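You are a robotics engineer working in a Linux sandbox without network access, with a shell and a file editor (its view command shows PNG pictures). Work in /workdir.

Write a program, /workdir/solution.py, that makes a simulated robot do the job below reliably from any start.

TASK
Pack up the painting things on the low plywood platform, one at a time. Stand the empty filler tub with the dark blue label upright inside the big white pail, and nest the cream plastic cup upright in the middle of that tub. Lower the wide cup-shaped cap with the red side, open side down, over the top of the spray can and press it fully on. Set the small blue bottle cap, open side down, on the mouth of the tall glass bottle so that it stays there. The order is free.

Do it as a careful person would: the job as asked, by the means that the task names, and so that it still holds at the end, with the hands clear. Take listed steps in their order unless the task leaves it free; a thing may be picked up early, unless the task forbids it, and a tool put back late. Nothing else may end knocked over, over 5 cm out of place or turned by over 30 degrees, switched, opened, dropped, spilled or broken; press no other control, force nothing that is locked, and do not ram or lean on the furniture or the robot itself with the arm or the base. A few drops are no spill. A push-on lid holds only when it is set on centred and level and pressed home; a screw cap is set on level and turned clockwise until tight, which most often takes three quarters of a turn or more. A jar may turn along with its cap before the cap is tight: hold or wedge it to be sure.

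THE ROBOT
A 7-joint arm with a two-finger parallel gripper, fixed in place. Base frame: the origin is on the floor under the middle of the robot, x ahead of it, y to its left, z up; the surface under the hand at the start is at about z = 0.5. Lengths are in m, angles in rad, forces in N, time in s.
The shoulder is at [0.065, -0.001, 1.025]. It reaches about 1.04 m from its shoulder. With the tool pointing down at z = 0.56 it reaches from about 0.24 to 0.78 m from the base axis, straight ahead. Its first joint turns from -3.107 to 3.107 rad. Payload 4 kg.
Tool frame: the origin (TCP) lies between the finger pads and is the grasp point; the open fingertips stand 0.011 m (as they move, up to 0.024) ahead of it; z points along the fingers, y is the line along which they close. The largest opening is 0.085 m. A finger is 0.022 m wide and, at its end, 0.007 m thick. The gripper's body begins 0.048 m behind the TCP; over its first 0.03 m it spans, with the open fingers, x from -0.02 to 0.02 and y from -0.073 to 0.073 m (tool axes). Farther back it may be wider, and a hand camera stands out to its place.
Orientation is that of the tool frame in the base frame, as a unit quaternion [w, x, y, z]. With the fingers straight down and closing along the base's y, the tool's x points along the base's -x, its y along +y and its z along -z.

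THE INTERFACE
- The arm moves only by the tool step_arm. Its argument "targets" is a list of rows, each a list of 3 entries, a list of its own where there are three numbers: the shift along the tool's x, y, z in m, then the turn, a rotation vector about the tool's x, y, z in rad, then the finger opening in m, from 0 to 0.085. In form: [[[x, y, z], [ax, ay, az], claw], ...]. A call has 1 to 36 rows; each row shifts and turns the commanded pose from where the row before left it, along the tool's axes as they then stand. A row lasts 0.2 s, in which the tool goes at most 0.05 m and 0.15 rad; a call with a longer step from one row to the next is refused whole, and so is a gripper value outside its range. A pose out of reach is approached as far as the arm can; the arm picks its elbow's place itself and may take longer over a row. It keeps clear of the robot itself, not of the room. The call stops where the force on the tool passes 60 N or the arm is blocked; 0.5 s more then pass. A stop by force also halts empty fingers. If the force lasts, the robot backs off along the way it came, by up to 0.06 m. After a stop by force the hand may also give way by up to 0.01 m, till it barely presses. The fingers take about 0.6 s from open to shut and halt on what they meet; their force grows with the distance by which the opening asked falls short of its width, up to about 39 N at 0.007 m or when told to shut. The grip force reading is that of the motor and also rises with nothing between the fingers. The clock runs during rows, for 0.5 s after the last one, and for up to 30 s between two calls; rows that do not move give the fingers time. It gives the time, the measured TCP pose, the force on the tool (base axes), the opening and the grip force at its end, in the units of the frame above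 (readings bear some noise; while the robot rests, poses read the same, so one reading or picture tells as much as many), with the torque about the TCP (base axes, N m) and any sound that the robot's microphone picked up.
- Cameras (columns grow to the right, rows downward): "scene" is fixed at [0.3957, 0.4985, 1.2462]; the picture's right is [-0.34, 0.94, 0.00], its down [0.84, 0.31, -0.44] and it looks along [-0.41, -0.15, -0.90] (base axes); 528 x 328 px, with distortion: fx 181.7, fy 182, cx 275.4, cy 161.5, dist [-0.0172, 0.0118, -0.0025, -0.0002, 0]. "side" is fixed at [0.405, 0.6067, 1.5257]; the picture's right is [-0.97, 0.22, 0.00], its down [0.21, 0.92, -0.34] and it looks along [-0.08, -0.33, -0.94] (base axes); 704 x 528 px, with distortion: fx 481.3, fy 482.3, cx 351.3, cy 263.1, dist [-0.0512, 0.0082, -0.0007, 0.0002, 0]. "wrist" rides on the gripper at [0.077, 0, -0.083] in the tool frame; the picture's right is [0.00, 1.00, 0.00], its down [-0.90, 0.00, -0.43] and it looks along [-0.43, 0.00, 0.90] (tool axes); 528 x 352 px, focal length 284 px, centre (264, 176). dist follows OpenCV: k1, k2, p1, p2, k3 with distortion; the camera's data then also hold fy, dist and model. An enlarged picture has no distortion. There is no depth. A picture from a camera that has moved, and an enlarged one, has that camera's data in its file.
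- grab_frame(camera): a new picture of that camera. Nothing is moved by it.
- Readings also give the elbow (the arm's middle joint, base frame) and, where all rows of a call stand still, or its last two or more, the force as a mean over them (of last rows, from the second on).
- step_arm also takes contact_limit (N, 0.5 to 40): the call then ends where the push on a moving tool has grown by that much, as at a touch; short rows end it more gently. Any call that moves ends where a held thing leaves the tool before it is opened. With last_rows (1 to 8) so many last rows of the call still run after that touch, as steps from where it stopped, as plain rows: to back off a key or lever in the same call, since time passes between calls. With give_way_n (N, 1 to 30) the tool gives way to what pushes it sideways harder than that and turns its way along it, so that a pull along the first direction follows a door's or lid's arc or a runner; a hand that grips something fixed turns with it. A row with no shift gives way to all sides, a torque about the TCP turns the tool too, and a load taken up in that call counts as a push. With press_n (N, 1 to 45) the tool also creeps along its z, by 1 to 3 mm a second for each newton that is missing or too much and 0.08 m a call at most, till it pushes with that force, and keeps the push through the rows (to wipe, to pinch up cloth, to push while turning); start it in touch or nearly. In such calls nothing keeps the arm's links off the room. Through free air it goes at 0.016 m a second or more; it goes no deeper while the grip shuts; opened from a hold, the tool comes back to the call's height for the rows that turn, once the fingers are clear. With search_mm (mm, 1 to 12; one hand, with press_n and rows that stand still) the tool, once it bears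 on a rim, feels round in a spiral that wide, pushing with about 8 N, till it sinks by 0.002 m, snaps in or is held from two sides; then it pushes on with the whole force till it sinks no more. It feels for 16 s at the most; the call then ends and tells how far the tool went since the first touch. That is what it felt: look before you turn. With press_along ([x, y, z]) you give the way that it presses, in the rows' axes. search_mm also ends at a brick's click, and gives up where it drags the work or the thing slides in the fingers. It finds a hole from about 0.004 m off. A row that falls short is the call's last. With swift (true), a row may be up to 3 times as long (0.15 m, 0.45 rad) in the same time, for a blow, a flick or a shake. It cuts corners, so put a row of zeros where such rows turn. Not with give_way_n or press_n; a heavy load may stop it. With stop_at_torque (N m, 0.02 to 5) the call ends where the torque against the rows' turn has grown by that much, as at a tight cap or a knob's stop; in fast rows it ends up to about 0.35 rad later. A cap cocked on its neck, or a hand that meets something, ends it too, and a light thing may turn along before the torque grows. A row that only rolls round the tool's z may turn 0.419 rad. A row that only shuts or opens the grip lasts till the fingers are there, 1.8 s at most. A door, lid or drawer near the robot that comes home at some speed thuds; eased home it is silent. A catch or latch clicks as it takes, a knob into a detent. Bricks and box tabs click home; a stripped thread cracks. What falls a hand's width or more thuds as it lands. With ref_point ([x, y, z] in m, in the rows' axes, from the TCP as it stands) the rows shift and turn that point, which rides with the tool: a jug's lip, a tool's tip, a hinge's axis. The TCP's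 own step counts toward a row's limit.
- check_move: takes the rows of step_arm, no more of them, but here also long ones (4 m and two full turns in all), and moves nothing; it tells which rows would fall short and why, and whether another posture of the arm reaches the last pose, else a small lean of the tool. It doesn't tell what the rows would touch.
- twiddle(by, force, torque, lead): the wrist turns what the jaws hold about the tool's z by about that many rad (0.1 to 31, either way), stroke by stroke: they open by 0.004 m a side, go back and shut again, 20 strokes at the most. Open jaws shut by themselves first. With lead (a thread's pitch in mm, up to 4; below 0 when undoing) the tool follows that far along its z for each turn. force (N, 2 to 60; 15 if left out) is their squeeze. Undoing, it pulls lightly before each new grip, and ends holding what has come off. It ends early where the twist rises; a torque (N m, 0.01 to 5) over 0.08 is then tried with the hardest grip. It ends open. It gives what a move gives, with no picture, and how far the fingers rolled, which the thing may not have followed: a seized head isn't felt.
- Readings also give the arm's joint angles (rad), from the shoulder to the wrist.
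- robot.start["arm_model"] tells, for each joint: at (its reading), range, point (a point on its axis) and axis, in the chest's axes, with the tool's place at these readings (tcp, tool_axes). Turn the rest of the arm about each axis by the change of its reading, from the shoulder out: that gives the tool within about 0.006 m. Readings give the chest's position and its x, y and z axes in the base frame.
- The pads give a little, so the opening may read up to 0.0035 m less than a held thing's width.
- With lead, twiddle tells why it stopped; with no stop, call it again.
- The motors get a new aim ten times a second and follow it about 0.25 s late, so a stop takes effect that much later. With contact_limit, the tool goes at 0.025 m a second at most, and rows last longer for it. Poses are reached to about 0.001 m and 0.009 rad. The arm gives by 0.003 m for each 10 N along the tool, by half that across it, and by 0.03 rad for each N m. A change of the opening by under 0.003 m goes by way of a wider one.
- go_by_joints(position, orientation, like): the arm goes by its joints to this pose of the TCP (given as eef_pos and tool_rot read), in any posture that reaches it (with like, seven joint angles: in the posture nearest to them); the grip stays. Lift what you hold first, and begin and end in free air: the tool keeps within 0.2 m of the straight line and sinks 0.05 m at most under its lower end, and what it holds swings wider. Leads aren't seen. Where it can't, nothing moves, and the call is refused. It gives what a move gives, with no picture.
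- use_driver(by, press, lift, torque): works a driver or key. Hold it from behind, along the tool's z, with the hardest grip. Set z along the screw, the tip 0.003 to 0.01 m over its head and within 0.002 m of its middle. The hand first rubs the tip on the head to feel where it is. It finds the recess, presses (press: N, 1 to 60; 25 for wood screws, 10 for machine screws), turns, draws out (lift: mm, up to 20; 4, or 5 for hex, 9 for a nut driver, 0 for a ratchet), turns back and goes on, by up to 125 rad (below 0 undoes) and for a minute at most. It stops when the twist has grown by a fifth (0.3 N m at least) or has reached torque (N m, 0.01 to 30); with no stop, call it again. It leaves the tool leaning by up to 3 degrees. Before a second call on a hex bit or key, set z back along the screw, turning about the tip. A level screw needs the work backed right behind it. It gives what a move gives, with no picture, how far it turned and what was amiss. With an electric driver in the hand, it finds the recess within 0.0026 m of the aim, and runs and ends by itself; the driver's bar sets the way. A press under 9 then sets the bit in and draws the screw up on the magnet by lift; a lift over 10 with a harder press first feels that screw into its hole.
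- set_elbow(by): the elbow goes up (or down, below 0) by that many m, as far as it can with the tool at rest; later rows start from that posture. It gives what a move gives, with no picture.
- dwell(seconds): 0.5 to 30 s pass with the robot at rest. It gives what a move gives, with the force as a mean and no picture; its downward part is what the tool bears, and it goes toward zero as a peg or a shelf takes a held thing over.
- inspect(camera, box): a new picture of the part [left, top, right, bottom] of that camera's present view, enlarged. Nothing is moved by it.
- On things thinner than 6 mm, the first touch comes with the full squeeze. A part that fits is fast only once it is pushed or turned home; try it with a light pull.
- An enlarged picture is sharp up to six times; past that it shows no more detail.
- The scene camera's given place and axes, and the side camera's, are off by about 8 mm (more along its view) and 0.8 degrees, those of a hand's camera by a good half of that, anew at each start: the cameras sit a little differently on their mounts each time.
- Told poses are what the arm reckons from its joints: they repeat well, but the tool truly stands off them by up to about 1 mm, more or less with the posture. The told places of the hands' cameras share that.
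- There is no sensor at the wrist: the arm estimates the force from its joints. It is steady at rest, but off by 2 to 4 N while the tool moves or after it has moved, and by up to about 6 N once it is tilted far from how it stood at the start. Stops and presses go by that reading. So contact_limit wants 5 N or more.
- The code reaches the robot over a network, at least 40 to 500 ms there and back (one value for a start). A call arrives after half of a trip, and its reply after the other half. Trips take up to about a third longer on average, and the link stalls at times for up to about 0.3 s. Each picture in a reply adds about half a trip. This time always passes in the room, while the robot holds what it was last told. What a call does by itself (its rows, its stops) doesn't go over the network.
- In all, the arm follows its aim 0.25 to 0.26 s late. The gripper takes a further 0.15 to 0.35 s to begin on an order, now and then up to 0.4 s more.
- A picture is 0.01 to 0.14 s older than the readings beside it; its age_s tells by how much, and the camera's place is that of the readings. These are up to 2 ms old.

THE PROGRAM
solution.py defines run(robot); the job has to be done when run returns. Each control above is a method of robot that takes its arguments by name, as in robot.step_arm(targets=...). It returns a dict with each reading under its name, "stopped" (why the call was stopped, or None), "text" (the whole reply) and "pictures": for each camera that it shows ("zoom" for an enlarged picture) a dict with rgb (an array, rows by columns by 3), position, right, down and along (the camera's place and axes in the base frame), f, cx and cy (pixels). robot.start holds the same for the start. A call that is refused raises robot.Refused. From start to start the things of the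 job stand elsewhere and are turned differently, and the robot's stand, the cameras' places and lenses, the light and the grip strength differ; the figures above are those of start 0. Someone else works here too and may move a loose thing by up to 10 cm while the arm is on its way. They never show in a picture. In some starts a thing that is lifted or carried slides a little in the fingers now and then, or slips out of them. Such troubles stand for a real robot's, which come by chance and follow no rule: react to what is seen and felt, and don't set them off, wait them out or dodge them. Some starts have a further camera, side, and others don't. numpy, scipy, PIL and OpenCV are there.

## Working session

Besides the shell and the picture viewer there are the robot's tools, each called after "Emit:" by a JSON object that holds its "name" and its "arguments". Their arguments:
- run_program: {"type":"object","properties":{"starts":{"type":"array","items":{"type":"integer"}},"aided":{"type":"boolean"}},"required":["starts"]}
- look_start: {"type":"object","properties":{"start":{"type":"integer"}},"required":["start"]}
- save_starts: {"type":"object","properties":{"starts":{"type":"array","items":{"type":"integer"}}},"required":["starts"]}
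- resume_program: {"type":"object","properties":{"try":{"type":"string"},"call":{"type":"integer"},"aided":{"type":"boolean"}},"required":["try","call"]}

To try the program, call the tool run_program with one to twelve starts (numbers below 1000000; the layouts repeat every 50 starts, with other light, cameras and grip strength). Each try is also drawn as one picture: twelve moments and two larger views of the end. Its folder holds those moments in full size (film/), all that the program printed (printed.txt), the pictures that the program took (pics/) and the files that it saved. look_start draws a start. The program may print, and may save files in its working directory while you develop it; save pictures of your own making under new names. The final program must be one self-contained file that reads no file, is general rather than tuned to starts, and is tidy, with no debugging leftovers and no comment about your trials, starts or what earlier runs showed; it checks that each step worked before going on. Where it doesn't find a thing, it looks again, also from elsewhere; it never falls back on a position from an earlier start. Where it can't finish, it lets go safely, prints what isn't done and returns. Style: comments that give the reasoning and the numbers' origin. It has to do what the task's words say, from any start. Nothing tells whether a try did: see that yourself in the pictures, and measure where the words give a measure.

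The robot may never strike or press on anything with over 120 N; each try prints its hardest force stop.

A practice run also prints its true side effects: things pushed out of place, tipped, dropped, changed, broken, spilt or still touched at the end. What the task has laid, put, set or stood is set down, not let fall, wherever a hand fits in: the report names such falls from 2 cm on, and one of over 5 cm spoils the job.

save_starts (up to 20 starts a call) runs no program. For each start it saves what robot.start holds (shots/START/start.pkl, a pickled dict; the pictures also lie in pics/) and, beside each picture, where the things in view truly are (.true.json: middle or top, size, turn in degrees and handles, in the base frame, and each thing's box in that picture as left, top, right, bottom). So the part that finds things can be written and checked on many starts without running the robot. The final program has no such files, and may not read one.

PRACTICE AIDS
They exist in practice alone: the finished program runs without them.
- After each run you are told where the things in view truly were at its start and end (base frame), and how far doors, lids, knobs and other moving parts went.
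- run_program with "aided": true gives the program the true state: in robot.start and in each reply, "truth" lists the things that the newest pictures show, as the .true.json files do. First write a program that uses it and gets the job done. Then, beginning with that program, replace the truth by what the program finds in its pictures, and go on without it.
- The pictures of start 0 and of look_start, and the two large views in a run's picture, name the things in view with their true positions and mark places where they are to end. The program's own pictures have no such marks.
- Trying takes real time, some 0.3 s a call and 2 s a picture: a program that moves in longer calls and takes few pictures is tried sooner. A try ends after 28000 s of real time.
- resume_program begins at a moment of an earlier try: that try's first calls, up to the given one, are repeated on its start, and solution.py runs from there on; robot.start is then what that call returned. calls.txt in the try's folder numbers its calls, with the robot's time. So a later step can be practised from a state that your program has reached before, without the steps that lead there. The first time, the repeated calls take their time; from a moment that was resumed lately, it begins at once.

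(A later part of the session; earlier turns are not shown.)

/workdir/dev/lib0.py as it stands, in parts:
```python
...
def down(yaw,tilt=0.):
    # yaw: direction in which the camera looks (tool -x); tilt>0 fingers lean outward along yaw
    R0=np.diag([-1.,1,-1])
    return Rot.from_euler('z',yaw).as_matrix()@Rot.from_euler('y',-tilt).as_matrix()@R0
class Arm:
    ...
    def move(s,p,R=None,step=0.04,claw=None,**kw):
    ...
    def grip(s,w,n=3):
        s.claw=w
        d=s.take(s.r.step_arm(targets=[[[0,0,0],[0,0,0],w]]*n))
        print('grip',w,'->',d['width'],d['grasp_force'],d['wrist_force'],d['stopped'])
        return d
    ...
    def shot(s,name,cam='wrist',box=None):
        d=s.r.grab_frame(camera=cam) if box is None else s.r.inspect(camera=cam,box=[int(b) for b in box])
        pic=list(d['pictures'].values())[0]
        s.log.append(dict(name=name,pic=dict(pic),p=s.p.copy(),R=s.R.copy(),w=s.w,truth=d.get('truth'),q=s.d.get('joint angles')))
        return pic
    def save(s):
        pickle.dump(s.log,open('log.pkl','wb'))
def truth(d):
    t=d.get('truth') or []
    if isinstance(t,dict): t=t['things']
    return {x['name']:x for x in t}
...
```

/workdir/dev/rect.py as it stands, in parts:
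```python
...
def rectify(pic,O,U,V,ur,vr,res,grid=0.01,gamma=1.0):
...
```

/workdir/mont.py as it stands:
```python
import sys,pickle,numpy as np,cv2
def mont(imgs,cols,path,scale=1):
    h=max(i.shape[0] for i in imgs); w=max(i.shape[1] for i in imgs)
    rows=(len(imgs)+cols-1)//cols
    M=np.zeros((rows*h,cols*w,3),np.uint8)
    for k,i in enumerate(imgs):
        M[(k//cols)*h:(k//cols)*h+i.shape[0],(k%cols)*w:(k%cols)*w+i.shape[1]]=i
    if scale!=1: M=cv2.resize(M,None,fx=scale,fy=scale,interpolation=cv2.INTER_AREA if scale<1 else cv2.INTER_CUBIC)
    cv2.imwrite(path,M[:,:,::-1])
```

View /workdir/v/a.png

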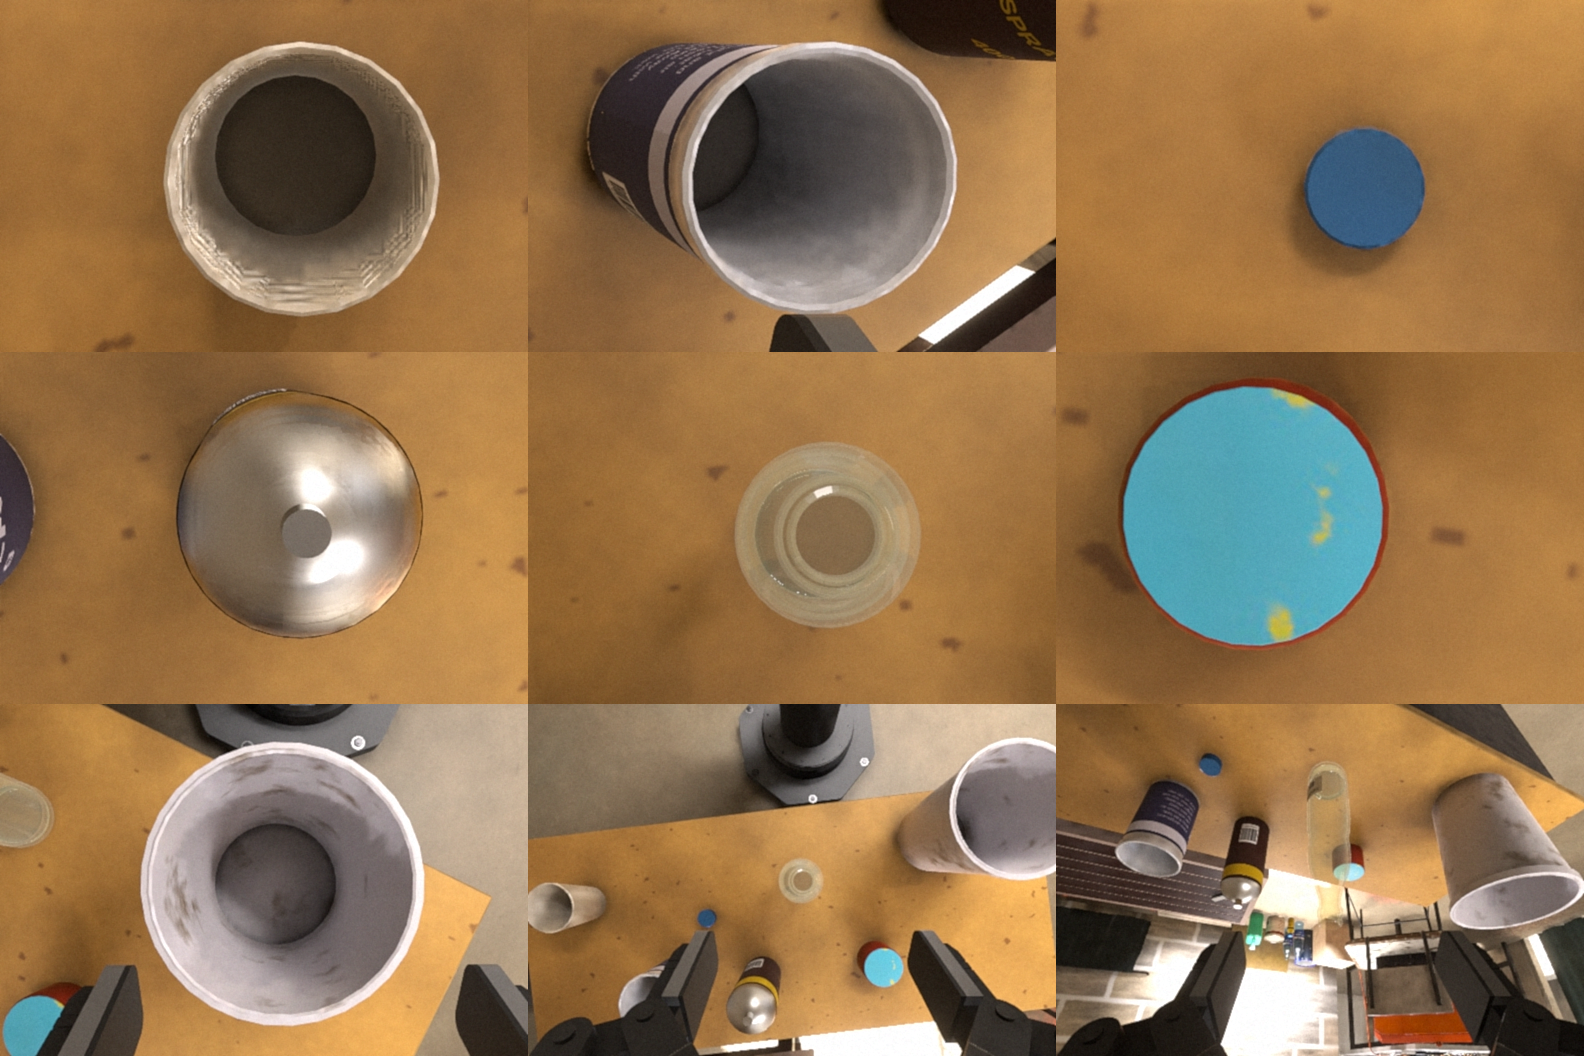

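View /workdir/v/b.png

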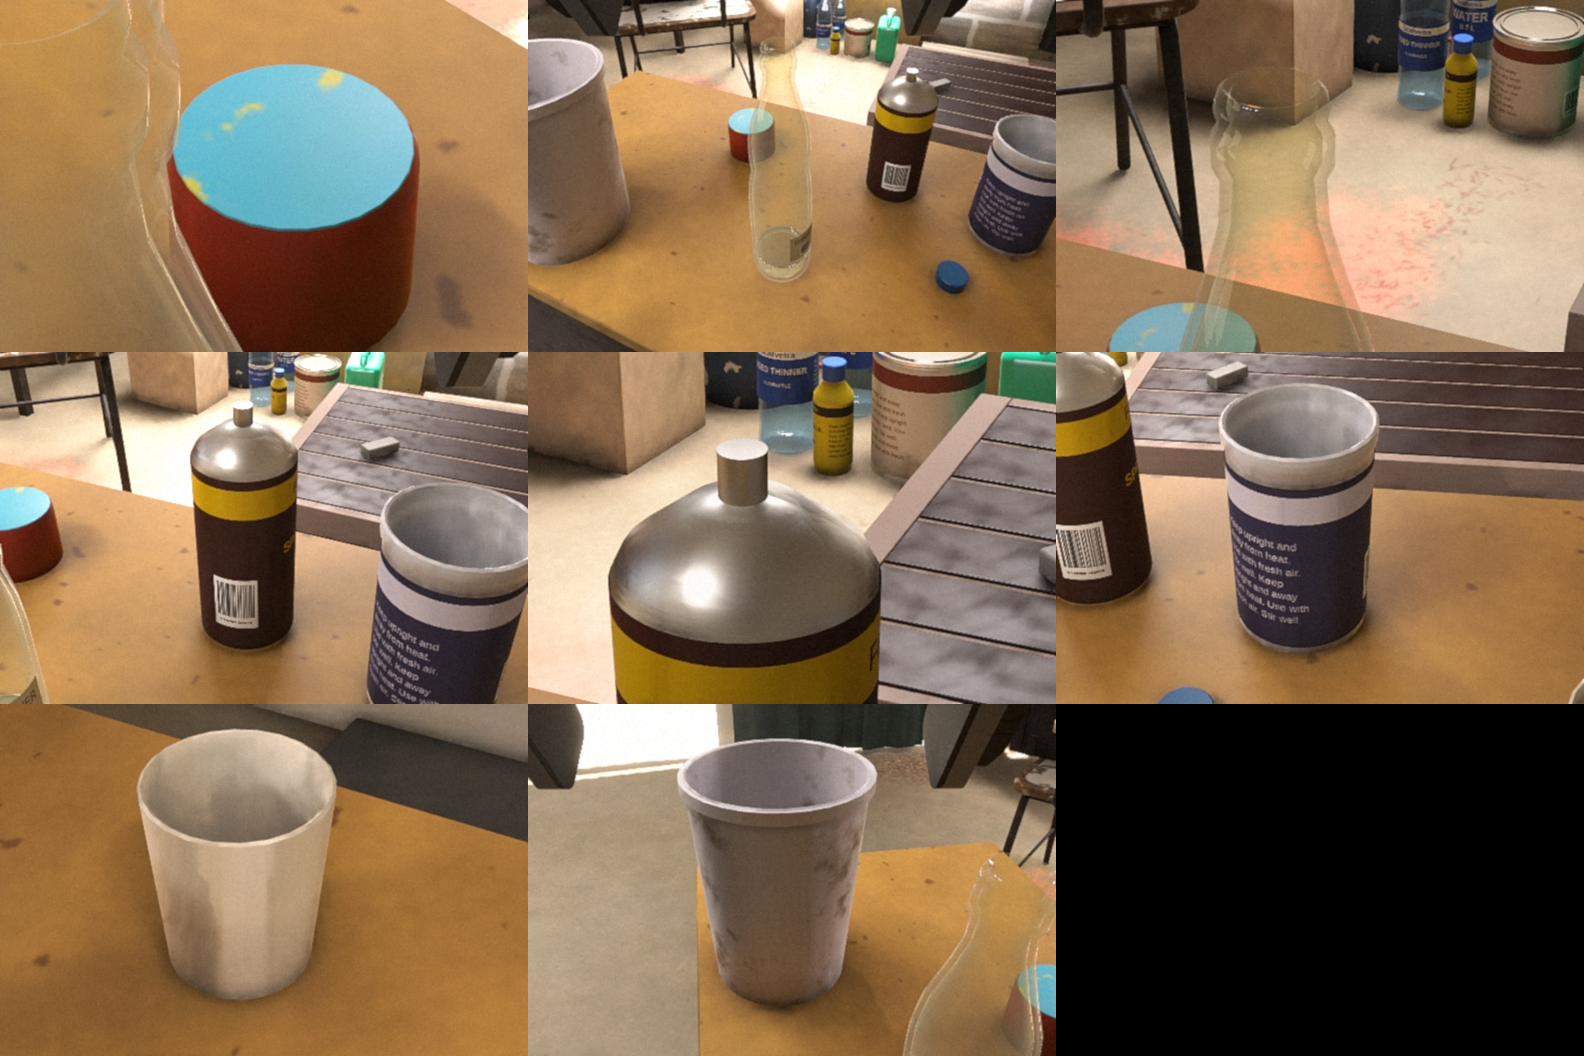

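```bash
cd /workdir; cat > dev/meas1.py <<'E'
import sys; sys.path.insert(0,'dev')
from rect import *
L={l['name']:l for l in pickle.load(open('runs/004_start5/log.pkl','rb'))}
T=dict(tub=(.662,.22,.135,.042),bottle=(.408,.275,.254,.02),cup=(.675,.003,.085,.038),bcap=(.561,.188,.014,.016),can=(.58,.329,.172,.033),pail=(.197,.415,.2,.075),scap=(.434,.471,.05,.033))
ims=[]
for n in ['cup','tub','pail','bottle','can','scap']:
    x,y,h,r=T[n]; e=r*1.3
    ims.append(rectify(L[n+'_top']['pic'],[x,y,.5+h],[1,0,0],[0,-1,0],(-e,e),(-e,e),2*e/600,grid=.005 if r<.05 else .01))
mont(ims,3,'v/a.png')
E
python3 dev/meas1.py; grep -n "" runs/004_start5/printed.txt | head -16
```

```text
1:move [ 0.5422 -0.035   1.    ] err mm [ 0.  -0.2  0. ] rot [0. 0. 0.] F [0.0, 0.0, -0.2] w 0.0851 0.0 t 0.9
2:move [0.6849 0.003  0.8241] err mm [-0.7 -0.2  0.3] rot [0.0056 0.0013 0.0019] F [1.0, -0.6, -1.6] w 0.0851 0.1 t 5.8
3:move [0.6842 0.0028 0.88  ] err mm [ -0.6   0.  -45. ] rot [-0.0023  0.002  -0.0016] F [1.3, 0.1, 0.4] w 0.0851 0.0 t 7.4
4:move [0.676  0.2251 0.8244] err mm [   3.4 -140.4    6.9] rot [-0.0067  0.0078  0.2152] F [1.0, 1.4, -1.5] w 0.0851 0.0 t 8.7
5:move [0.6794 0.0847 0.88  ] err mm [ -1.1  -0.4 -32.3] rot [0. 0. 0.] F [1.8, 0.2, -0.7] w 0.0851 0.0 t 10.4
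6:move [0.5637 0.189  0.8238] err mm [-1.1 -0.   1. ] rot [-0.0042 -0.0007  0.0067] F [-0.9, -1.5, -2.3] w 0.0851 0.0 t 12.4
7:move [0.5626 0.189  0.88  ] err mm [ 1.2 -0.3  0. ] rot [ 0.0003 -0.0019  0.0001] F [0.8, 0.2, -2.2] w 0.0851 0.1 t 14.2
8:move [0.5957 0.339  0.8246] err mm [ -4.6 -11.6   3.2] rot [-0.0064  0.0006  0.0101] F [0.4, -0.5, -0.3] w 0.0851 0.1 t 16.6
9:move [0.5911 0.3274 0.88  ] err mm [ -1.4   0.1 -36.8] rot [ 0.0014  0.0024 -0.0004] F [-0.2, -0.3, -1.7] w 0.0851 0.1 t 18.6
10:move [0.4345 0.2959 0.8959] err mm [ 0.  -0.9  0.3] rot [-0.0031  0.0064  0.0003] F [1.9, -0.5, -2.4] w 0.0851 0.0 t 20.6
11:move [0.4345 0.295  0.8962] err mm [0.  0.4 0.3] rot [ 0.0031 -0.003  -0.0001] F [0.5, -0.2, -1.2] w 0.0851 0.1 t 22.2
12:move [0.4188 0.4952 0.8239] err mm [-0.5 -0.   0.1] rot [ 0.0061 -0.0043 -0.0035] F [0.3, 0.4, -0.5] w 0.0851 0.1 t 24.1
13:move [0.4183 0.4952 0.88  ] err mm [ 0.4 -0.5  0.2] rot [-0.0081  0.0029  0.0014] F [-0.7, 0.1, -0.5] w 0.0851 0.1 t 26.2
14:move [0.2076 0.4471 0.8419] err mm [ 0.1  0.3 -0. ] rot [ 0.0039 -0.002   0.0032] F [2.5, -0.1, -1.5] w 0.0851 0.1 t 29.0
15:scap [0.42152194 0.26673751 0.8       ]
16:move [0.2077 0.4474 0.9   ] err mm [ 0.5 -0.6 -0.1] rot [-0.0011  0.0016 -0.0003] F [0.3, 1.2, -1.5] w 0.0851 0.0 t 31.0
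```

View /workdir/v/a.png

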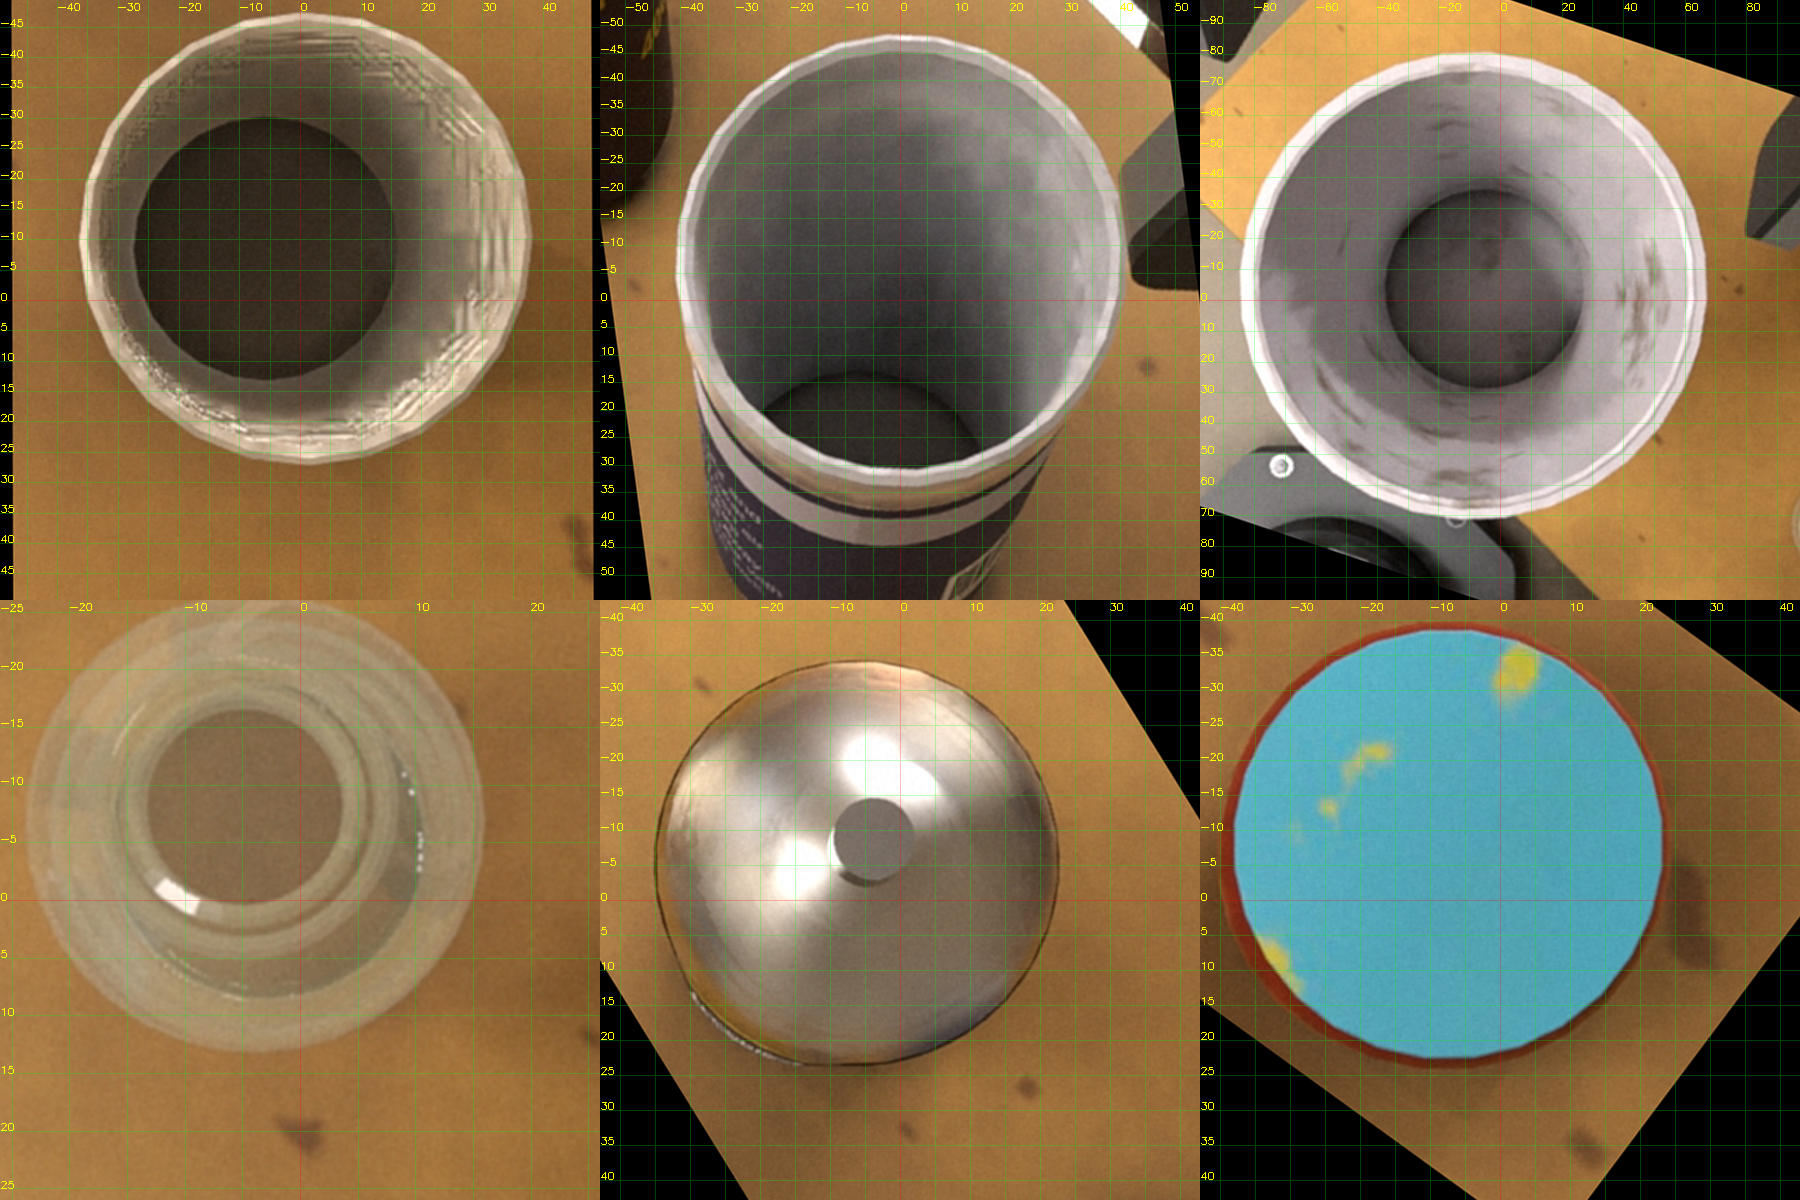

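```bash
cd /workdir; cat >> dev/lib0.py <<'E'
def tell(a,names=None,cam='side'):
    d=a.r.grab_frame(camera=cam); T=truth(d)
    for n,t in T.items():
        if names is None or any(k in n for k in names): print('   T',n,t.get('centre',t.get('top')),t.get('tilt'),t.get('foot_top_z'))
    return T
E
cat > dev/e3.py <<'E'
def run(robot):
    a=Arm(robot)
    tub=np.array([.662,.22]);cup=np.array([.675,.003]);pail=np.array([.197,.415])
    R=down(0.4)
    a.move([*tub,.80],R,claw=0.03); a.move([*tub,.68],R); a.move([*tub,.632],R,contact_limit=8)
    a.shot('tub_in')
    for w in (.045,.05,.054,.058,.062,.07): a.grip(w,2)
    tell(a,['tub'])
    a.move([*tub,.70],R); tell(a,['tub']); a.shot('tub_lift')
    a.move([*tub,.92],R); 
    R=down(1.2)
    a.move([*pail,.92],R); a.move([*pail,.85],R); a.move([*pail,.85],R); tell(a,['tub']); a.shot('tub_over')
    a.move([*pail,.70],R,contact_limit=8); a.shot('tub_half')
    d=a.move([*pail,.62],R,contact_limit=6); print(d['text']); tell(a,['tub','pail','pot']); a.shot('tub_down')
    a.grip(0.03); a.move([*pail,.85],R); tell(a,['tub','pail','pot']); a.shot('tub_placed')
    R=down(0.2)
    a.move([*cup,.85],R,claw=0.03); a.move([*cup,.64],R); a.move([*cup,.592],R,contact_limit=8)
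    for w in (.04,.044,.048,.052,.056,.062): a.grip(w,2)
    tell(a,['cup'])
    a.move([*cup,.70],R); tell(a,['cup']); a.shot('cup_lift')
    a.move([*cup,.88],R); 
    R=down(1.2)
    a.move([*pail,.88],R); a.move([*pail,.80],R); a.move([*pail,.80],R); tell(a,['cup']); a.shot('cup_over')
    a.move([*pail,.70],R,contact_limit=8); a.shot('cup_half')
    d=a.move([*pail,.61],R,contact_limit=6); print(d['text']); tell(a,['cup','tub','pail','pot']); a.shot('cup_down')
    a.grip(0.03); a.move([*pail,.85],R); tell(a,['cup','tub','pail','pot']); a.shot('cup_placed')
    a.save()
E
cat dev/lib0.py dev/e3.py > solution.py
```

```text
(no output)
```

Emit:
{"name": "run_program", "arguments": {"starts": [5], "aided": true}}

```text
start 5: the program ran to its end; ended at 90 s after 57 calls; force stops 0; side effects: none; picture: runs/005_start5/film.png
truly, at the start (base frame, m): screw cap middle [0.561, 0.188, 0.507], turned -45.0 degrees; glass bottle middle [0.408, 0.275, 0.627], turned 51.0 degrees; spray paint can middle [0.58, 0.329, 0.586], turned 85.0 degrees; empty filler tub middle [0.662, 0.22, 0.567], turned 171.0 degrees; white pot top [0.197, 0.415, 0.504], turned 154.0 degrees; plastic cup middle [0.675, 0.003, 0.542], turned -179.0 degrees
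truly, at the end (base frame, m): screw cap middle [0.561, 0.188, 0.507], turned -45.0 degrees; glass bottle middle [0.408, 0.275, 0.627], turned 51.0 degrees; spray paint can middle [0.58, 0.329, 0.586], turned 85.0 degrees; empty filler tub middle [0.66, 0.224, 0.567], turned 177.0 degrees; white pot top [0.197, 0.415, 0.504], turned 154.0 degrees; plastic cup middle [0.201, 0.425, 0.546], turned -122.0 degrees; white pail middle [0.197, 0.415, 0.6], turned 154.0 degrees; spray can cap middle [0.434, 0.471, 0.525], turned -45.0 degrees
] err mm [ 0.9  1.  -0.2] rot [-0.0082  0.0012  0.0036] F [2.1, 2.3, -1.5] w 0.0299 0.1 t 52.0
move [0.675 0.003 0.592] err mm [-0.8  0.2 -0.4] rot [0.0038 0.0024 0.0017] F [0.9, -0.6, -1.0] w 0.0299 0.0 t 54.6
grip 0.04 -> 0.0391 0.1 [1.1, -0.3, -0.8] None
grip 0.044 -> 0.0439 0.1 [1.8, -0.4, -0.6] None
grip 0.048 -> 0.0481 0.0 [2.5, 0.3, -0.3] None
grip 0.052 -> 0.0529 0.1 [1.8, -0.9, 0.0] None
grip 0.056 -> 0.0575 0.1 [2.2, -1.0, 0.5] None
grip 0.062 -> 0.0649 0.0 [2.6, -1.3, 1.1] None
   T plastic cup [0.678, 0.004, 0.546] 5 [0.5, 0.593]
move [0.675 0.003 0.7  ] err mm [-0.7 -0.1 -0.3] rot [-0.0038 -0.0024 -0.0063] F [-0.5, 0.2, -2.8] w 0.0649 0.1 t 66.3
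   T plastic cup [0.679, 0.004, 0.655] 5 [0.608, 0.701]
move [0.675 0.003 0.88 ] err mm [0.  0.4 0.6] rot [ 0.0042 -0.0016  0.0036] F [-0.1, 0.0, -1.9] w 0.0649 0.0 t 68.7
move [0.197 0.415 0.88 ] err mm [-0.7 -0.3 -1. ] rot [-0.0028  0.0005  0.0018] F [-0.5, 0.4, -2.7] w 0.0649 0.0 t 72.8
move [0.197 0.415 0.8  ] err mm [ 0.8 -0.4  0.3] rot [ 0.0028 -0.0005  0.0018] F [1.4, 0.9, -1.6] w 0.0649 0.1 t 73.8
move [0.197 0.415 0.8  ] err mm [-0.6  0.   0. ] rot [ 0.0011 -0.0017 -0.0054] F [1.7, 1.1, -2.4] w 0.0649 0.0 t 74.8
   T plastic cup [0.198, 0.419, 0.755] 5 [0.708, 0.801]
move [0.197 0.415 0.7  ] err mm [0.9 0.  0. ] rot [-0.0011  0.0017  0.0018] F [0.9, 0.5, -3.0] w 0.0649 0.0 t 80.2
move [0.197 0.415 0.61 ] err mm [-0.2 -0.2  0.4] rot [ 0.     0.    -0.001] F [1.1, 1.2, 3.4] w 0.0649 0.3 t 84.8
time_s: 84.8
eef_pos: [0.1968, 0.4148, 0.6104]
tool_rot: [0.0, -0.565, 0.825, 0.0]
wrist_force: [1.1, 1.2, 3.4]
wrist_torque: [-0.37, 0.17, -0.09]
width: 0.0649
grasp_force: 0.3
joint angles: [1.368, 1.073, 0.171, 1.859, -0.614, 0.262, -2.628]
elbow: [0.14, 0.362, 1.2249]
joints allow a turn about the tool's z of: [0.873, -6.283]
chest position: [0.0001, 0.0001, 1.0248]
chest axes: [[1.0, 0.0, 0.0], [0.0, 1.0, 0.0], [0.0, 0.0, 1.0]]
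   T empty filler tub [0.66, 0.224, 0.567] 0 [0.5, 0.635]
   T white pot [0.197, 0.415, 0.504] None None
   T plastic cup [0.198, 0.419, 0.565] 5 [0.518, 0.611]
   T white pail [0.197, 0.415, 0.6] 0 [0.5, 0.7]
grip 0.03 -> 0.0299 0.0 [1.0, -0.9, 2.5] None
move [0.197 0.415 0.85 ] err mm [-0.3 -1.9 -0.2] rot [-0.0089 -0.0012  0.0018] F [1.5, 1.3, -0.6] w 0.0299 0.0 t 89.5
   T empty filler tub [0.66, 0.224, 0.567] 0 [0.5, 0.635]
   T white pot [0.197, 0.415, 0.504] None None
   T plastic cup [0.201, 0.425, 0.546] 0 [0.504, 0.589]
   T white pail [0.197, 0.415, 0.6] 0 [0.5, 0.7]
```

```bash
cd /workdir; d=$(ls -d runs/* | tail -1); grep -v "^chest\|^joint\|^elbow\|^tool_rot" $d/printed.txt | cut -c1-200; python3 -c "
import sys; sys.path.insert(0,'dev')
from rect import *
L=pickle.load(open('$d/log.pkl','rb'))
mont([l['pic']['rgb'] for l in L],4,'v/a.png',0.9)"
```

```text
move [0.662 0.22  0.8  ] err mm [-1.2 -0.2 -0.6] rot [ 0.0004 -0.002  -0.0007] F [-0.1, 0.0, -3.9] w 0.0299 0.0 t 2.7
move [0.662 0.22  0.68 ] err mm [1.1 0.  1.2] rot [ 0.      0.     -0.0007] F [0.2, 1.7, -1.3] w 0.0299 0.1 t 4.8
move [0.662 0.22  0.632] err mm [ 0.  -0.1 -0.4] rot [ 0.      0.     -0.0007] F [1.2, 1.5, -0.4] w 0.0299 0.0 t 7.7
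grip 0.045 -> 0.0449 0.0 [1.7, 1.9, -0.4] None
grip 0.05 -> 0.0483 0.1 [1.6, 1.9, -0.5] None
grip 0.054 -> 0.0529 0.0 [1.7, 1.5, -0.8] None
grip 0.058 -> 0.0568 0.0 [1.5, 1.1, -1.4] None
grip 0.062 -> 0.0623 0.0 [1.8, 1.3, -1.5] None
grip 0.07 -> 0.0725 0.0 [2.4, 0.2, -2.3] None
   T empty filler tub [0.664, 0.223, 0.568] 1 [0.499, 0.637]
move [0.662 0.22  0.7  ] err mm [ 0.5  0.  -0.4] rot [-0.0004  0.002   0.0013] F [2.1, 0.6, 1.0] w 0.0699 0.2 t 20.1
   T empty filler tub [0.66, 0.224, 0.567] 0 [0.5, 0.635]
move [0.662 0.22  0.92 ] err mm [-0.2  0.   0.7] rot [ 0.0012  0.0043 -0.0007] F [2.2, 1.4, -1.0] w 0.0699 0.0 t 22.7
move [0.197 0.415 0.92 ] err mm [-0.8  0.2  1.6] rot [-0.0011  0.0017 -0.0038] F [0.5, 0.3, -0.9] w 0.0699 0.0 t 26.0
move [0.197 0.415 0.85 ] err mm [ 0.7 -0.6 -0.3] rot [-0.0004 -0.01    0.0046] F [0.3, -0.7, -1.6] w 0.0699 0.1 t 27.2
move [0.197 0.415 0.85 ] err mm [ 0.3 -0.5  0.2] rot [-0.0017  0.0061 -0.0038] F [1.6, -0.7, -2.5] w 0.0699 0.0 t 28.2
   T empty filler tub [0.66, 0.224, 0.567] 0 [0.5, 0.635]
move [0.197 0.415 0.7  ] err mm [-1.1 -0.4  0. ] rot [ 0.0022  0.0039 -0.0026] F [0.8, -0.2, -0.2] w 0.0699 0.0 t 35.5
move [0.197 0.415 0.62 ] err mm [-0.4  1.2  1.4] rot [ 0.0029 -0.0077  0.0062] F [0.7, -0.2, -1.6] w 0.0697 0.1 t 39.8
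time_s: 39.8
eef_pos: [0.1966, 0.4162, 0.6214]
wrist_force: [0.7, -0.2, -1.6]
wrist_torque: [0.16, 0.12, -0.12]
width: 0.0697
grasp_force: 0.1
   T empty filler tub [0.66, 0.224, 0.567] 0 [0.5, 0.635]
   T white pot [0.196, 0.415, 0.504] None None
   T white pail [0.196, 0.415, 0.6] 0 [0.5, 0.7]
grip 0.03 -> 0.0299 0.0 [2.6, -0.3, -2.1] None
move [0.197 0.415 0.85 ] err mm [ 0.2 -0.4  0.2] rot [-0.001  -0.0056  0.0046] F [1.0, 0.0, -2.2] w 0.0299 0.2 t 44.8
   T empty filler tub [0.66, 0.224, 0.567] 0 [0.5, 0.635]
   T white pot [0.197, 0.415, 0.504] None None
   T white pail [0.197, 0.415, 0.6] 0 [0.5, 0.7]
move [0.675 0.003 0.85 ] err mm [3.2 4.6 3.1] rot [ 0.008   0.0008 -0.0083] F [-1.0, 0.4, -1.8] w 0.0299 0.1 t 50.1
move [0.675 0.003 0.64 ] err mm [ 0.9  1.  -0.2] rot [-0.0082  0.0012  0.0036] F [2.1, 2.3, -1.5] w 0.0299 0.1 t 52.0
move [0.675 0.003 0.592] err mm [-0.8  0.2 -0.4] rot [0.0038 0.0024 0.0017] F [0.9, -0.6, -1.0] w 0.0299 0.0 t 54.6
grip 0.04 -> 0.0391 0.1 [1.1, -0.3, -0.8] None
grip 0.044 -> 0.0439 0.1 [1.8, -0.4, -0.6] None
grip 0.048 -> 0.0481 0.0 [2.5, 0.3, -0.3] None
grip 0.052 -> 0.0529 0.1 [1.8, -0.9, 0.0] None
grip 0.056 -> 0.0575 0.1 [2.2, -1.0, 0.5] None
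grip 0.062 -> 0.0649 0.0 [2.6, -1.3, 1.1] None
   T plastic cup [0.678, 0.004, 0.546] 5 [0.5, 0.593]
move [0.675 0.003 0.7  ] err mm [-0.7 -0.1 -0.3] rot [-0.0038 -0.0024 -0.0063] F [-0.5, 0.2, -2.8] w 0.0649 0.1 t 66.3
   T plastic cup [0.679, 0.004, 0.655] 5 [0.608, 0.701]
move [0.675 0.003 0.88 ] err mm [0.  0.4 0.6] rot [ 0.0042 -0.0016  0.0036] F [-0.1, 0.0, -1.9] w 0.0649 0.0 t 68.7
move [0.197 0.415 0.88 ] err mm [-0.7 -0.3 -1. ] rot [-0.0028  0.0005  0.0018] F [-0.5, 0.4, -2.7] w 0.0649 0.0 t 72.8
move [0.197 0.415 0.8  ] err mm [ 0.8 -0.4  0.3] rot [ 0.0028 -0.0005  0.0018] F [1.4, 0.9, -1.6] w 0.0649 0.1 t 73.8
move [0.197 0.415 0.8  ] err mm [-0.6  0.   0. ] rot [ 0.0011 -0.0017 -0.0054] F [1.7, 1.1, -2.4] w 0.0649 0.0 t 74.8
   T plastic cup [0.198, 0.419, 0.755] 5 [0.708, 0.801]
move [0.197 0.415 0.7  ] err mm [0.9 0.  0. ] rot [-0.0011  0.0017  0.0018] F [0.9, 0.5, -3.0] w 0.0649 0.0 t 80.2
move [0.197 0.415 0.61 ] err mm [-0.2 -0.2  0.4] rot [ 0.     0.    -0.001] F [1.1, 1.2, 3.4] w 0.0649 0.3 t 84.8
time_s: 84.8
eef_pos: [0.1968, 0.4148, 0.6104]
wrist_force: [1.1, 1.2, 3.4]
wrist_torque: [-0.37, 0.17, -0.09]
width: 0.0649
grasp_force: 0.3
   T empty filler tub [0.66, 0.224, 0.567] 0 [0.5, 0.635]
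   T white pot [0.197, 0.415, 0.504] None None
   T plastic cup [0.198, 0.419, 0.565] 5 [0.518, 0.611]
   T white pail [0.197, 0.415, 0.6] 0 [0.5, 0.7]
grip 0.03 -> 0.0299 0.0 [1.0, -0.9, 2.5] None
move [0.197 0.415 0.85 ] err mm [-0.3 -1.9 -0.2] rot [-0.0089 -0.0012  0.0018] F [1.5, 1.3, -0.6] w 0.0299 0.0 t 89.5
   T empty filler tub [0.66, 0.224, 0.567] 0 [0.5, 0.635]
   T white pot [0.197, 0.415, 0.504] None None
   T plastic cup [0.201, 0.425, 0.546] 0 [0.504, 0.589]
   T white pail [0.197, 0.415, 0.6] 0 [0.5, 0.7]
```

View /workdir/v/a.png

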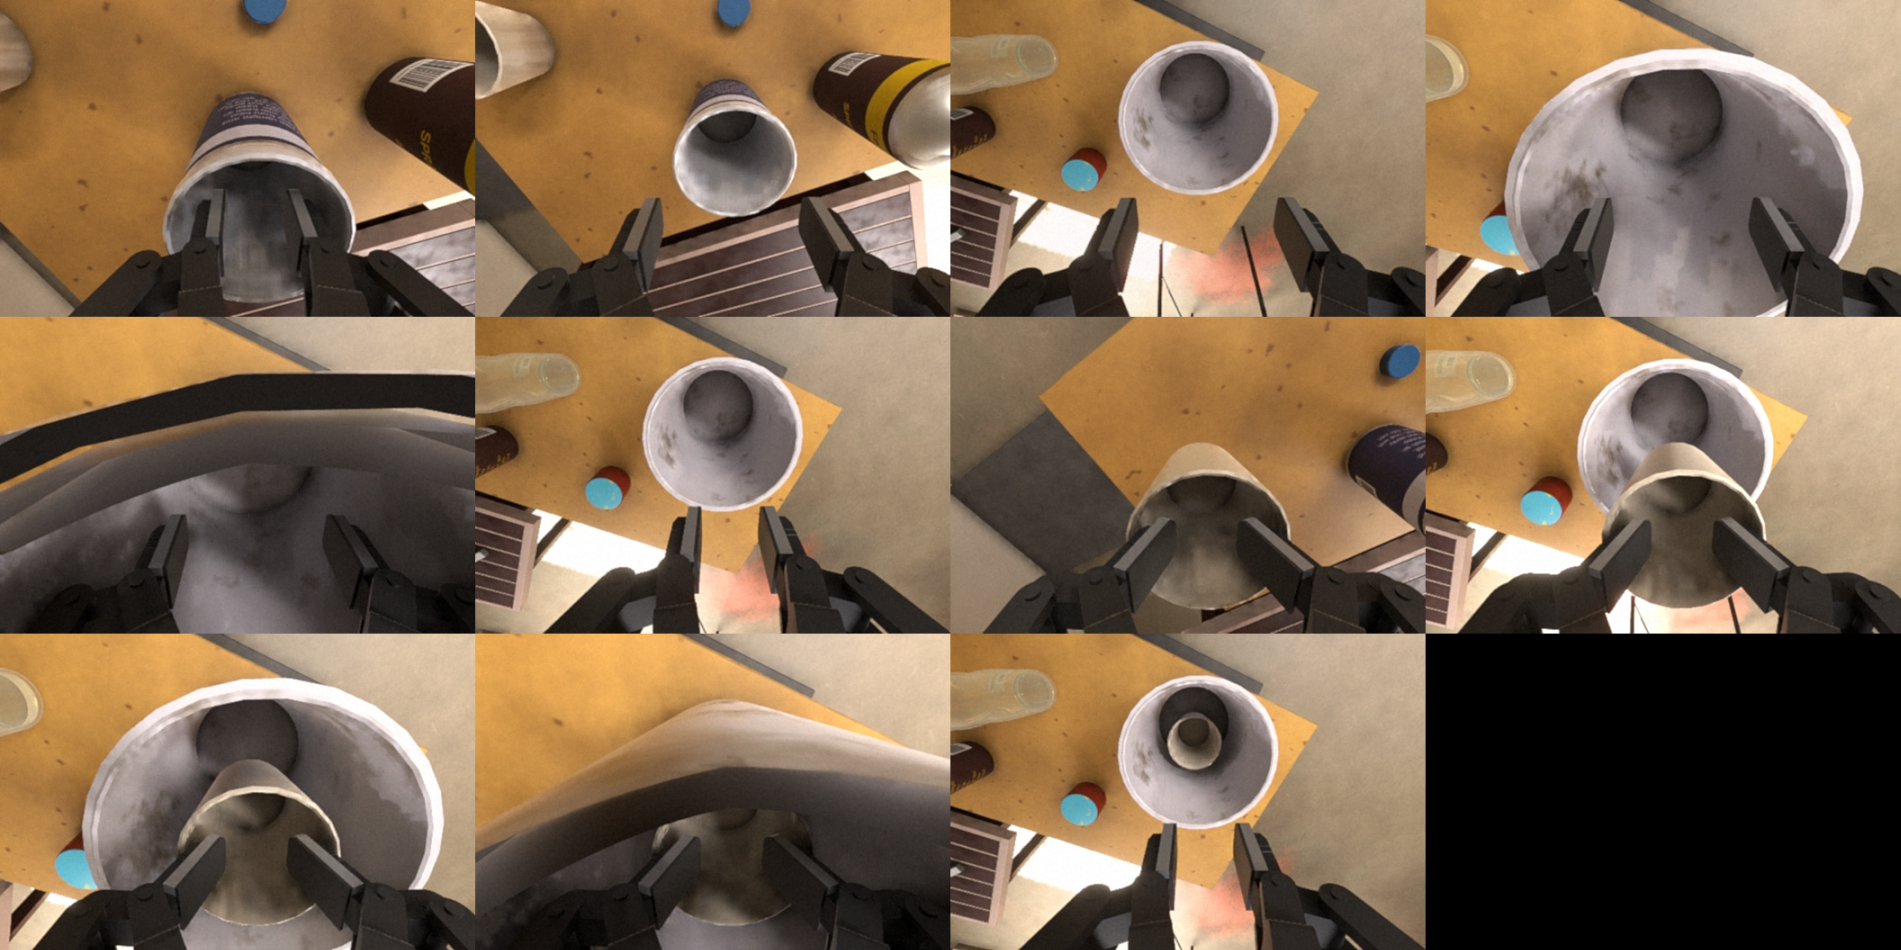

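```bash
cd /workdir; cat > dev/e4.py <<'E'
def run(robot):
    a=Arm(robot)
    R=down(0.3)
    a.move([.662,.22,.80],R,claw=0.03)
    for name,top,trials in [('empty filler tub',.635,[(.0,.054),(.0,.058),(-.010,.054),(-.010,.060),(0.009,0.056)]),('plastic cup',.585,[(.007,.044),(.007,.048),(-.008,.044),(-.008,.05),(.012,.048)])]:
        for dz,w in trials:
            c=np.array(truth(robot.grab_frame(camera='side'))[name]['centre'][:2])
            print('==',name,dz,w,c)
            a.move([*c,top+.05],R,claw=.03); a.move([*c,top+dz],R,step=.015); a.grip(w,3); tell(a,[name])
            a.move([*c,top+dz+.015],R,step=.005); a.move([*c,top+dz+.03],R); tell(a,[name]); a.shot('x')
            a.move([*c,top+dz+.002],R,step=.01); a.grip(.03); a.move([*c,top+.08],R)
        a.move([*c,.76],R); a.move([.675,.003,.76],R)
    T=truth(robot.grab_frame(camera='side'))
    c=np.array(T['plastic cup']['centre'][:2]); t=np.array(T['empty filler tub']['centre'][:2])
    a.move([*c,.64],R,claw=.03); a.move([*c,.592],R,step=.015); a.grip(.046,3)
    a.move([*c,.76],R); a.move([*t,.76],R); a.move([*t,.76],R); tell(a,['cup','tub'])
    for z in (.70,.66,.65,.64,.63,.62):
        a.move([*t,z],R,contact_limit=6); tell(a,['cup','tub']); 
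    a.shot('y')
    a.grip(.03); a.move([*t,.76],R);  tell(a,['cup','tub']); a.shot('z')
    a.save()
E
cat dev/lib0.py dev/e4.py > solution.py
```

```text
(no output)
```

Emit:
{"name": "run_program", "arguments": {"starts": [5], "aided": true}}

```text
start 5: the program ran to its end; ended at 178 s after 150 calls; force stops 0; side effects: none; picture: runs/006_start5/film.png
truly, at the start (base frame, m): screw cap middle [0.561, 0.188, 0.507], turned -45.0 degrees; glass bottle middle [0.408, 0.275, 0.627], turned 51.0 degrees; spray paint can middle [0.58, 0.329, 0.586], turned 85.0 degrees; empty filler tub middle [0.662, 0.22, 0.567], turned 171.0 degrees; white pot top [0.197, 0.415, 0.504], turned 154.0 degrees; plastic cup middle [0.675, 0.003, 0.542], turned -179.0 degrees
truly, at the end (base frame, m): screw cap middle [0.561, 0.188, 0.507], turned -45.0 degrees; glass bottle middle [0.408, 0.275, 0.627], turned 51.0 degrees; spray paint can middle [0.58, 0.329, 0.586], turned 85.0 degrees; empty filler tub middle [0.667, 0.214, 0.567], turned 177.0 degrees; white pot top [0.197, 0.415, 0.504], turned 154.0 degrees; plastic cup middle [0.668, 0.214, 0.548], turned 177.0 degrees; spray can cap middle [0.434, 0.471, 0.525], turned -45.0 degrees; chalk block middle [0.802, 0.517, 0.506], turned 5.0 degrees
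t [ 0.0006 -0.004  -0.001 ] F [2.0, -0.5, -0.8] w 0.0297 0.1 t 150.7
move [0.68  0.004 0.64 ] err mm [0.3 0.2 0.6] rot [-0.0006  0.004  -0.0053] F [0.4, -1.5, -0.2] w 0.0297 0.0 t 152.5
move [0.68  0.004 0.592] err mm [ 0.3 -0.2  0.6] rot [-0.0003  0.002   0.0029] F [-1.4, -0.2, -1.6] w 0.0297 0.0 t 154.0
grip 0.046 -> 0.0453 0.1 [0.7, -1.1, -1.4] None
move [0.68  0.004 0.76 ] err mm [ 0.3  0.5 -0.3] rot [-0.0003  0.002   0.0029] F [-0.5, -0.9, -0.6] w 0.0453 0.0 t 157.9
move [0.666 0.214 0.76 ] err mm [-0.5  1.1  0. ] rot [-0.0011 -0.0062 -0.0053] F [0.4, -1.1, -1.7] w 0.0453 0.1 t 160.0
move [0.666 0.214 0.76 ] err mm [ 0.4 -0.8 -0.4] rot [0.0056 0.0029 0.0049] F [0.0, -0.7, -2.5] w 0.0453 0.1 t 160.9
   T empty filler tub [0.666, 0.214, 0.567] 0 [0.5, 0.635]
   T plastic cup [0.667, 0.213, 0.71] 1 [0.667, 0.753]
move [0.666 0.214 0.7  ] err mm [-0.9  0.  -0.3] rot [-0.0037 -0.0026 -0.001 ] F [0.9, -1.1, -0.9] w 0.0453 0.1 t 164.4
   T empty filler tub [0.666, 0.214, 0.567] 0 [0.5, 0.635]
   T plastic cup [0.666, 0.215, 0.65] 0 [0.607, 0.693]
move [0.666 0.214 0.66 ] err mm [ 0.1 -0.3  0.3] rot [-0.004  -0.0006 -0.001 ] F [1.4, 1.5, -2.2] w 0.0453 0.1 t 167.1
   T empty filler tub [0.666, 0.214, 0.567] 0 [0.5, 0.635]
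   T plastic cup [0.667, 0.214, 0.611] 0 [0.568, 0.654]
move [0.666 0.214 0.65 ] err mm [ 0.2  0.  -0.3] rot [ 0.0011  0.0062 -0.001 ] F [1.2, -0.3, -2.2] w 0.0453 0.0 t 168.5
   T empty filler tub [0.666, 0.214, 0.567] 0 [0.5, 0.635]
   T plastic cup [0.667, 0.214, 0.6] 1 [0.557, 0.643]
move [0.666 0.214 0.64 ] err mm [0.  0.4 0.7] rot [ 0.0029 -0.0056 -0.001 ] F [-0.3, -0.7, -2.8] w 0.0453 0.0 t 170.0
   T empty filler tub [0.666, 0.214, 0.567] 0 [0.5, 0.635]
   T plastic cup [0.667, 0.214, 0.591] 0 [0.548, 0.633]
move [0.666 0.214 0.63 ] err mm [-0.3 -0.7 -0.5] rot [-0.004  -0.0006 -0.001 ] F [1.3, 0.5, -2.0] w 0.0453 0.0 t 171.6
   T empty filler tub [0.666, 0.214, 0.567] 0 [0.5, 0.635]
   T plastic cup [0.667, 0.214, 0.58] 1 [0.537, 0.623]
move [0.666 0.214 0.62 ] err mm [0.3 0.2 0.4] rot [0.0011 0.0062 0.0088] F [1.2, 1.2, -0.6] w 0.0453 0.0 t 173.1
   T empty filler tub [0.667, 0.214, 0.567] 0 [0.5, 0.635]
   T plastic cup [0.668, 0.215, 0.571] 1 [0.527, 0.614]
grip 0.03 -> 0.0297 0.1 [1.3, 0.4, -0.2] None
move [0.666 0.214 0.76 ] err mm [0.3 0.2 0.8] rot [ 0.0029 -0.0056 -0.001 ] F [0.3, -0.5, -1.0] w 0.0297 0.1 t 177.2
   T empty filler tub [0.667, 0.214, 0.567] 0 [0.5, 0.635]
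   T plastic cup [0.668, 0.214, 0.548] 1 [0.505, 0.592]
```

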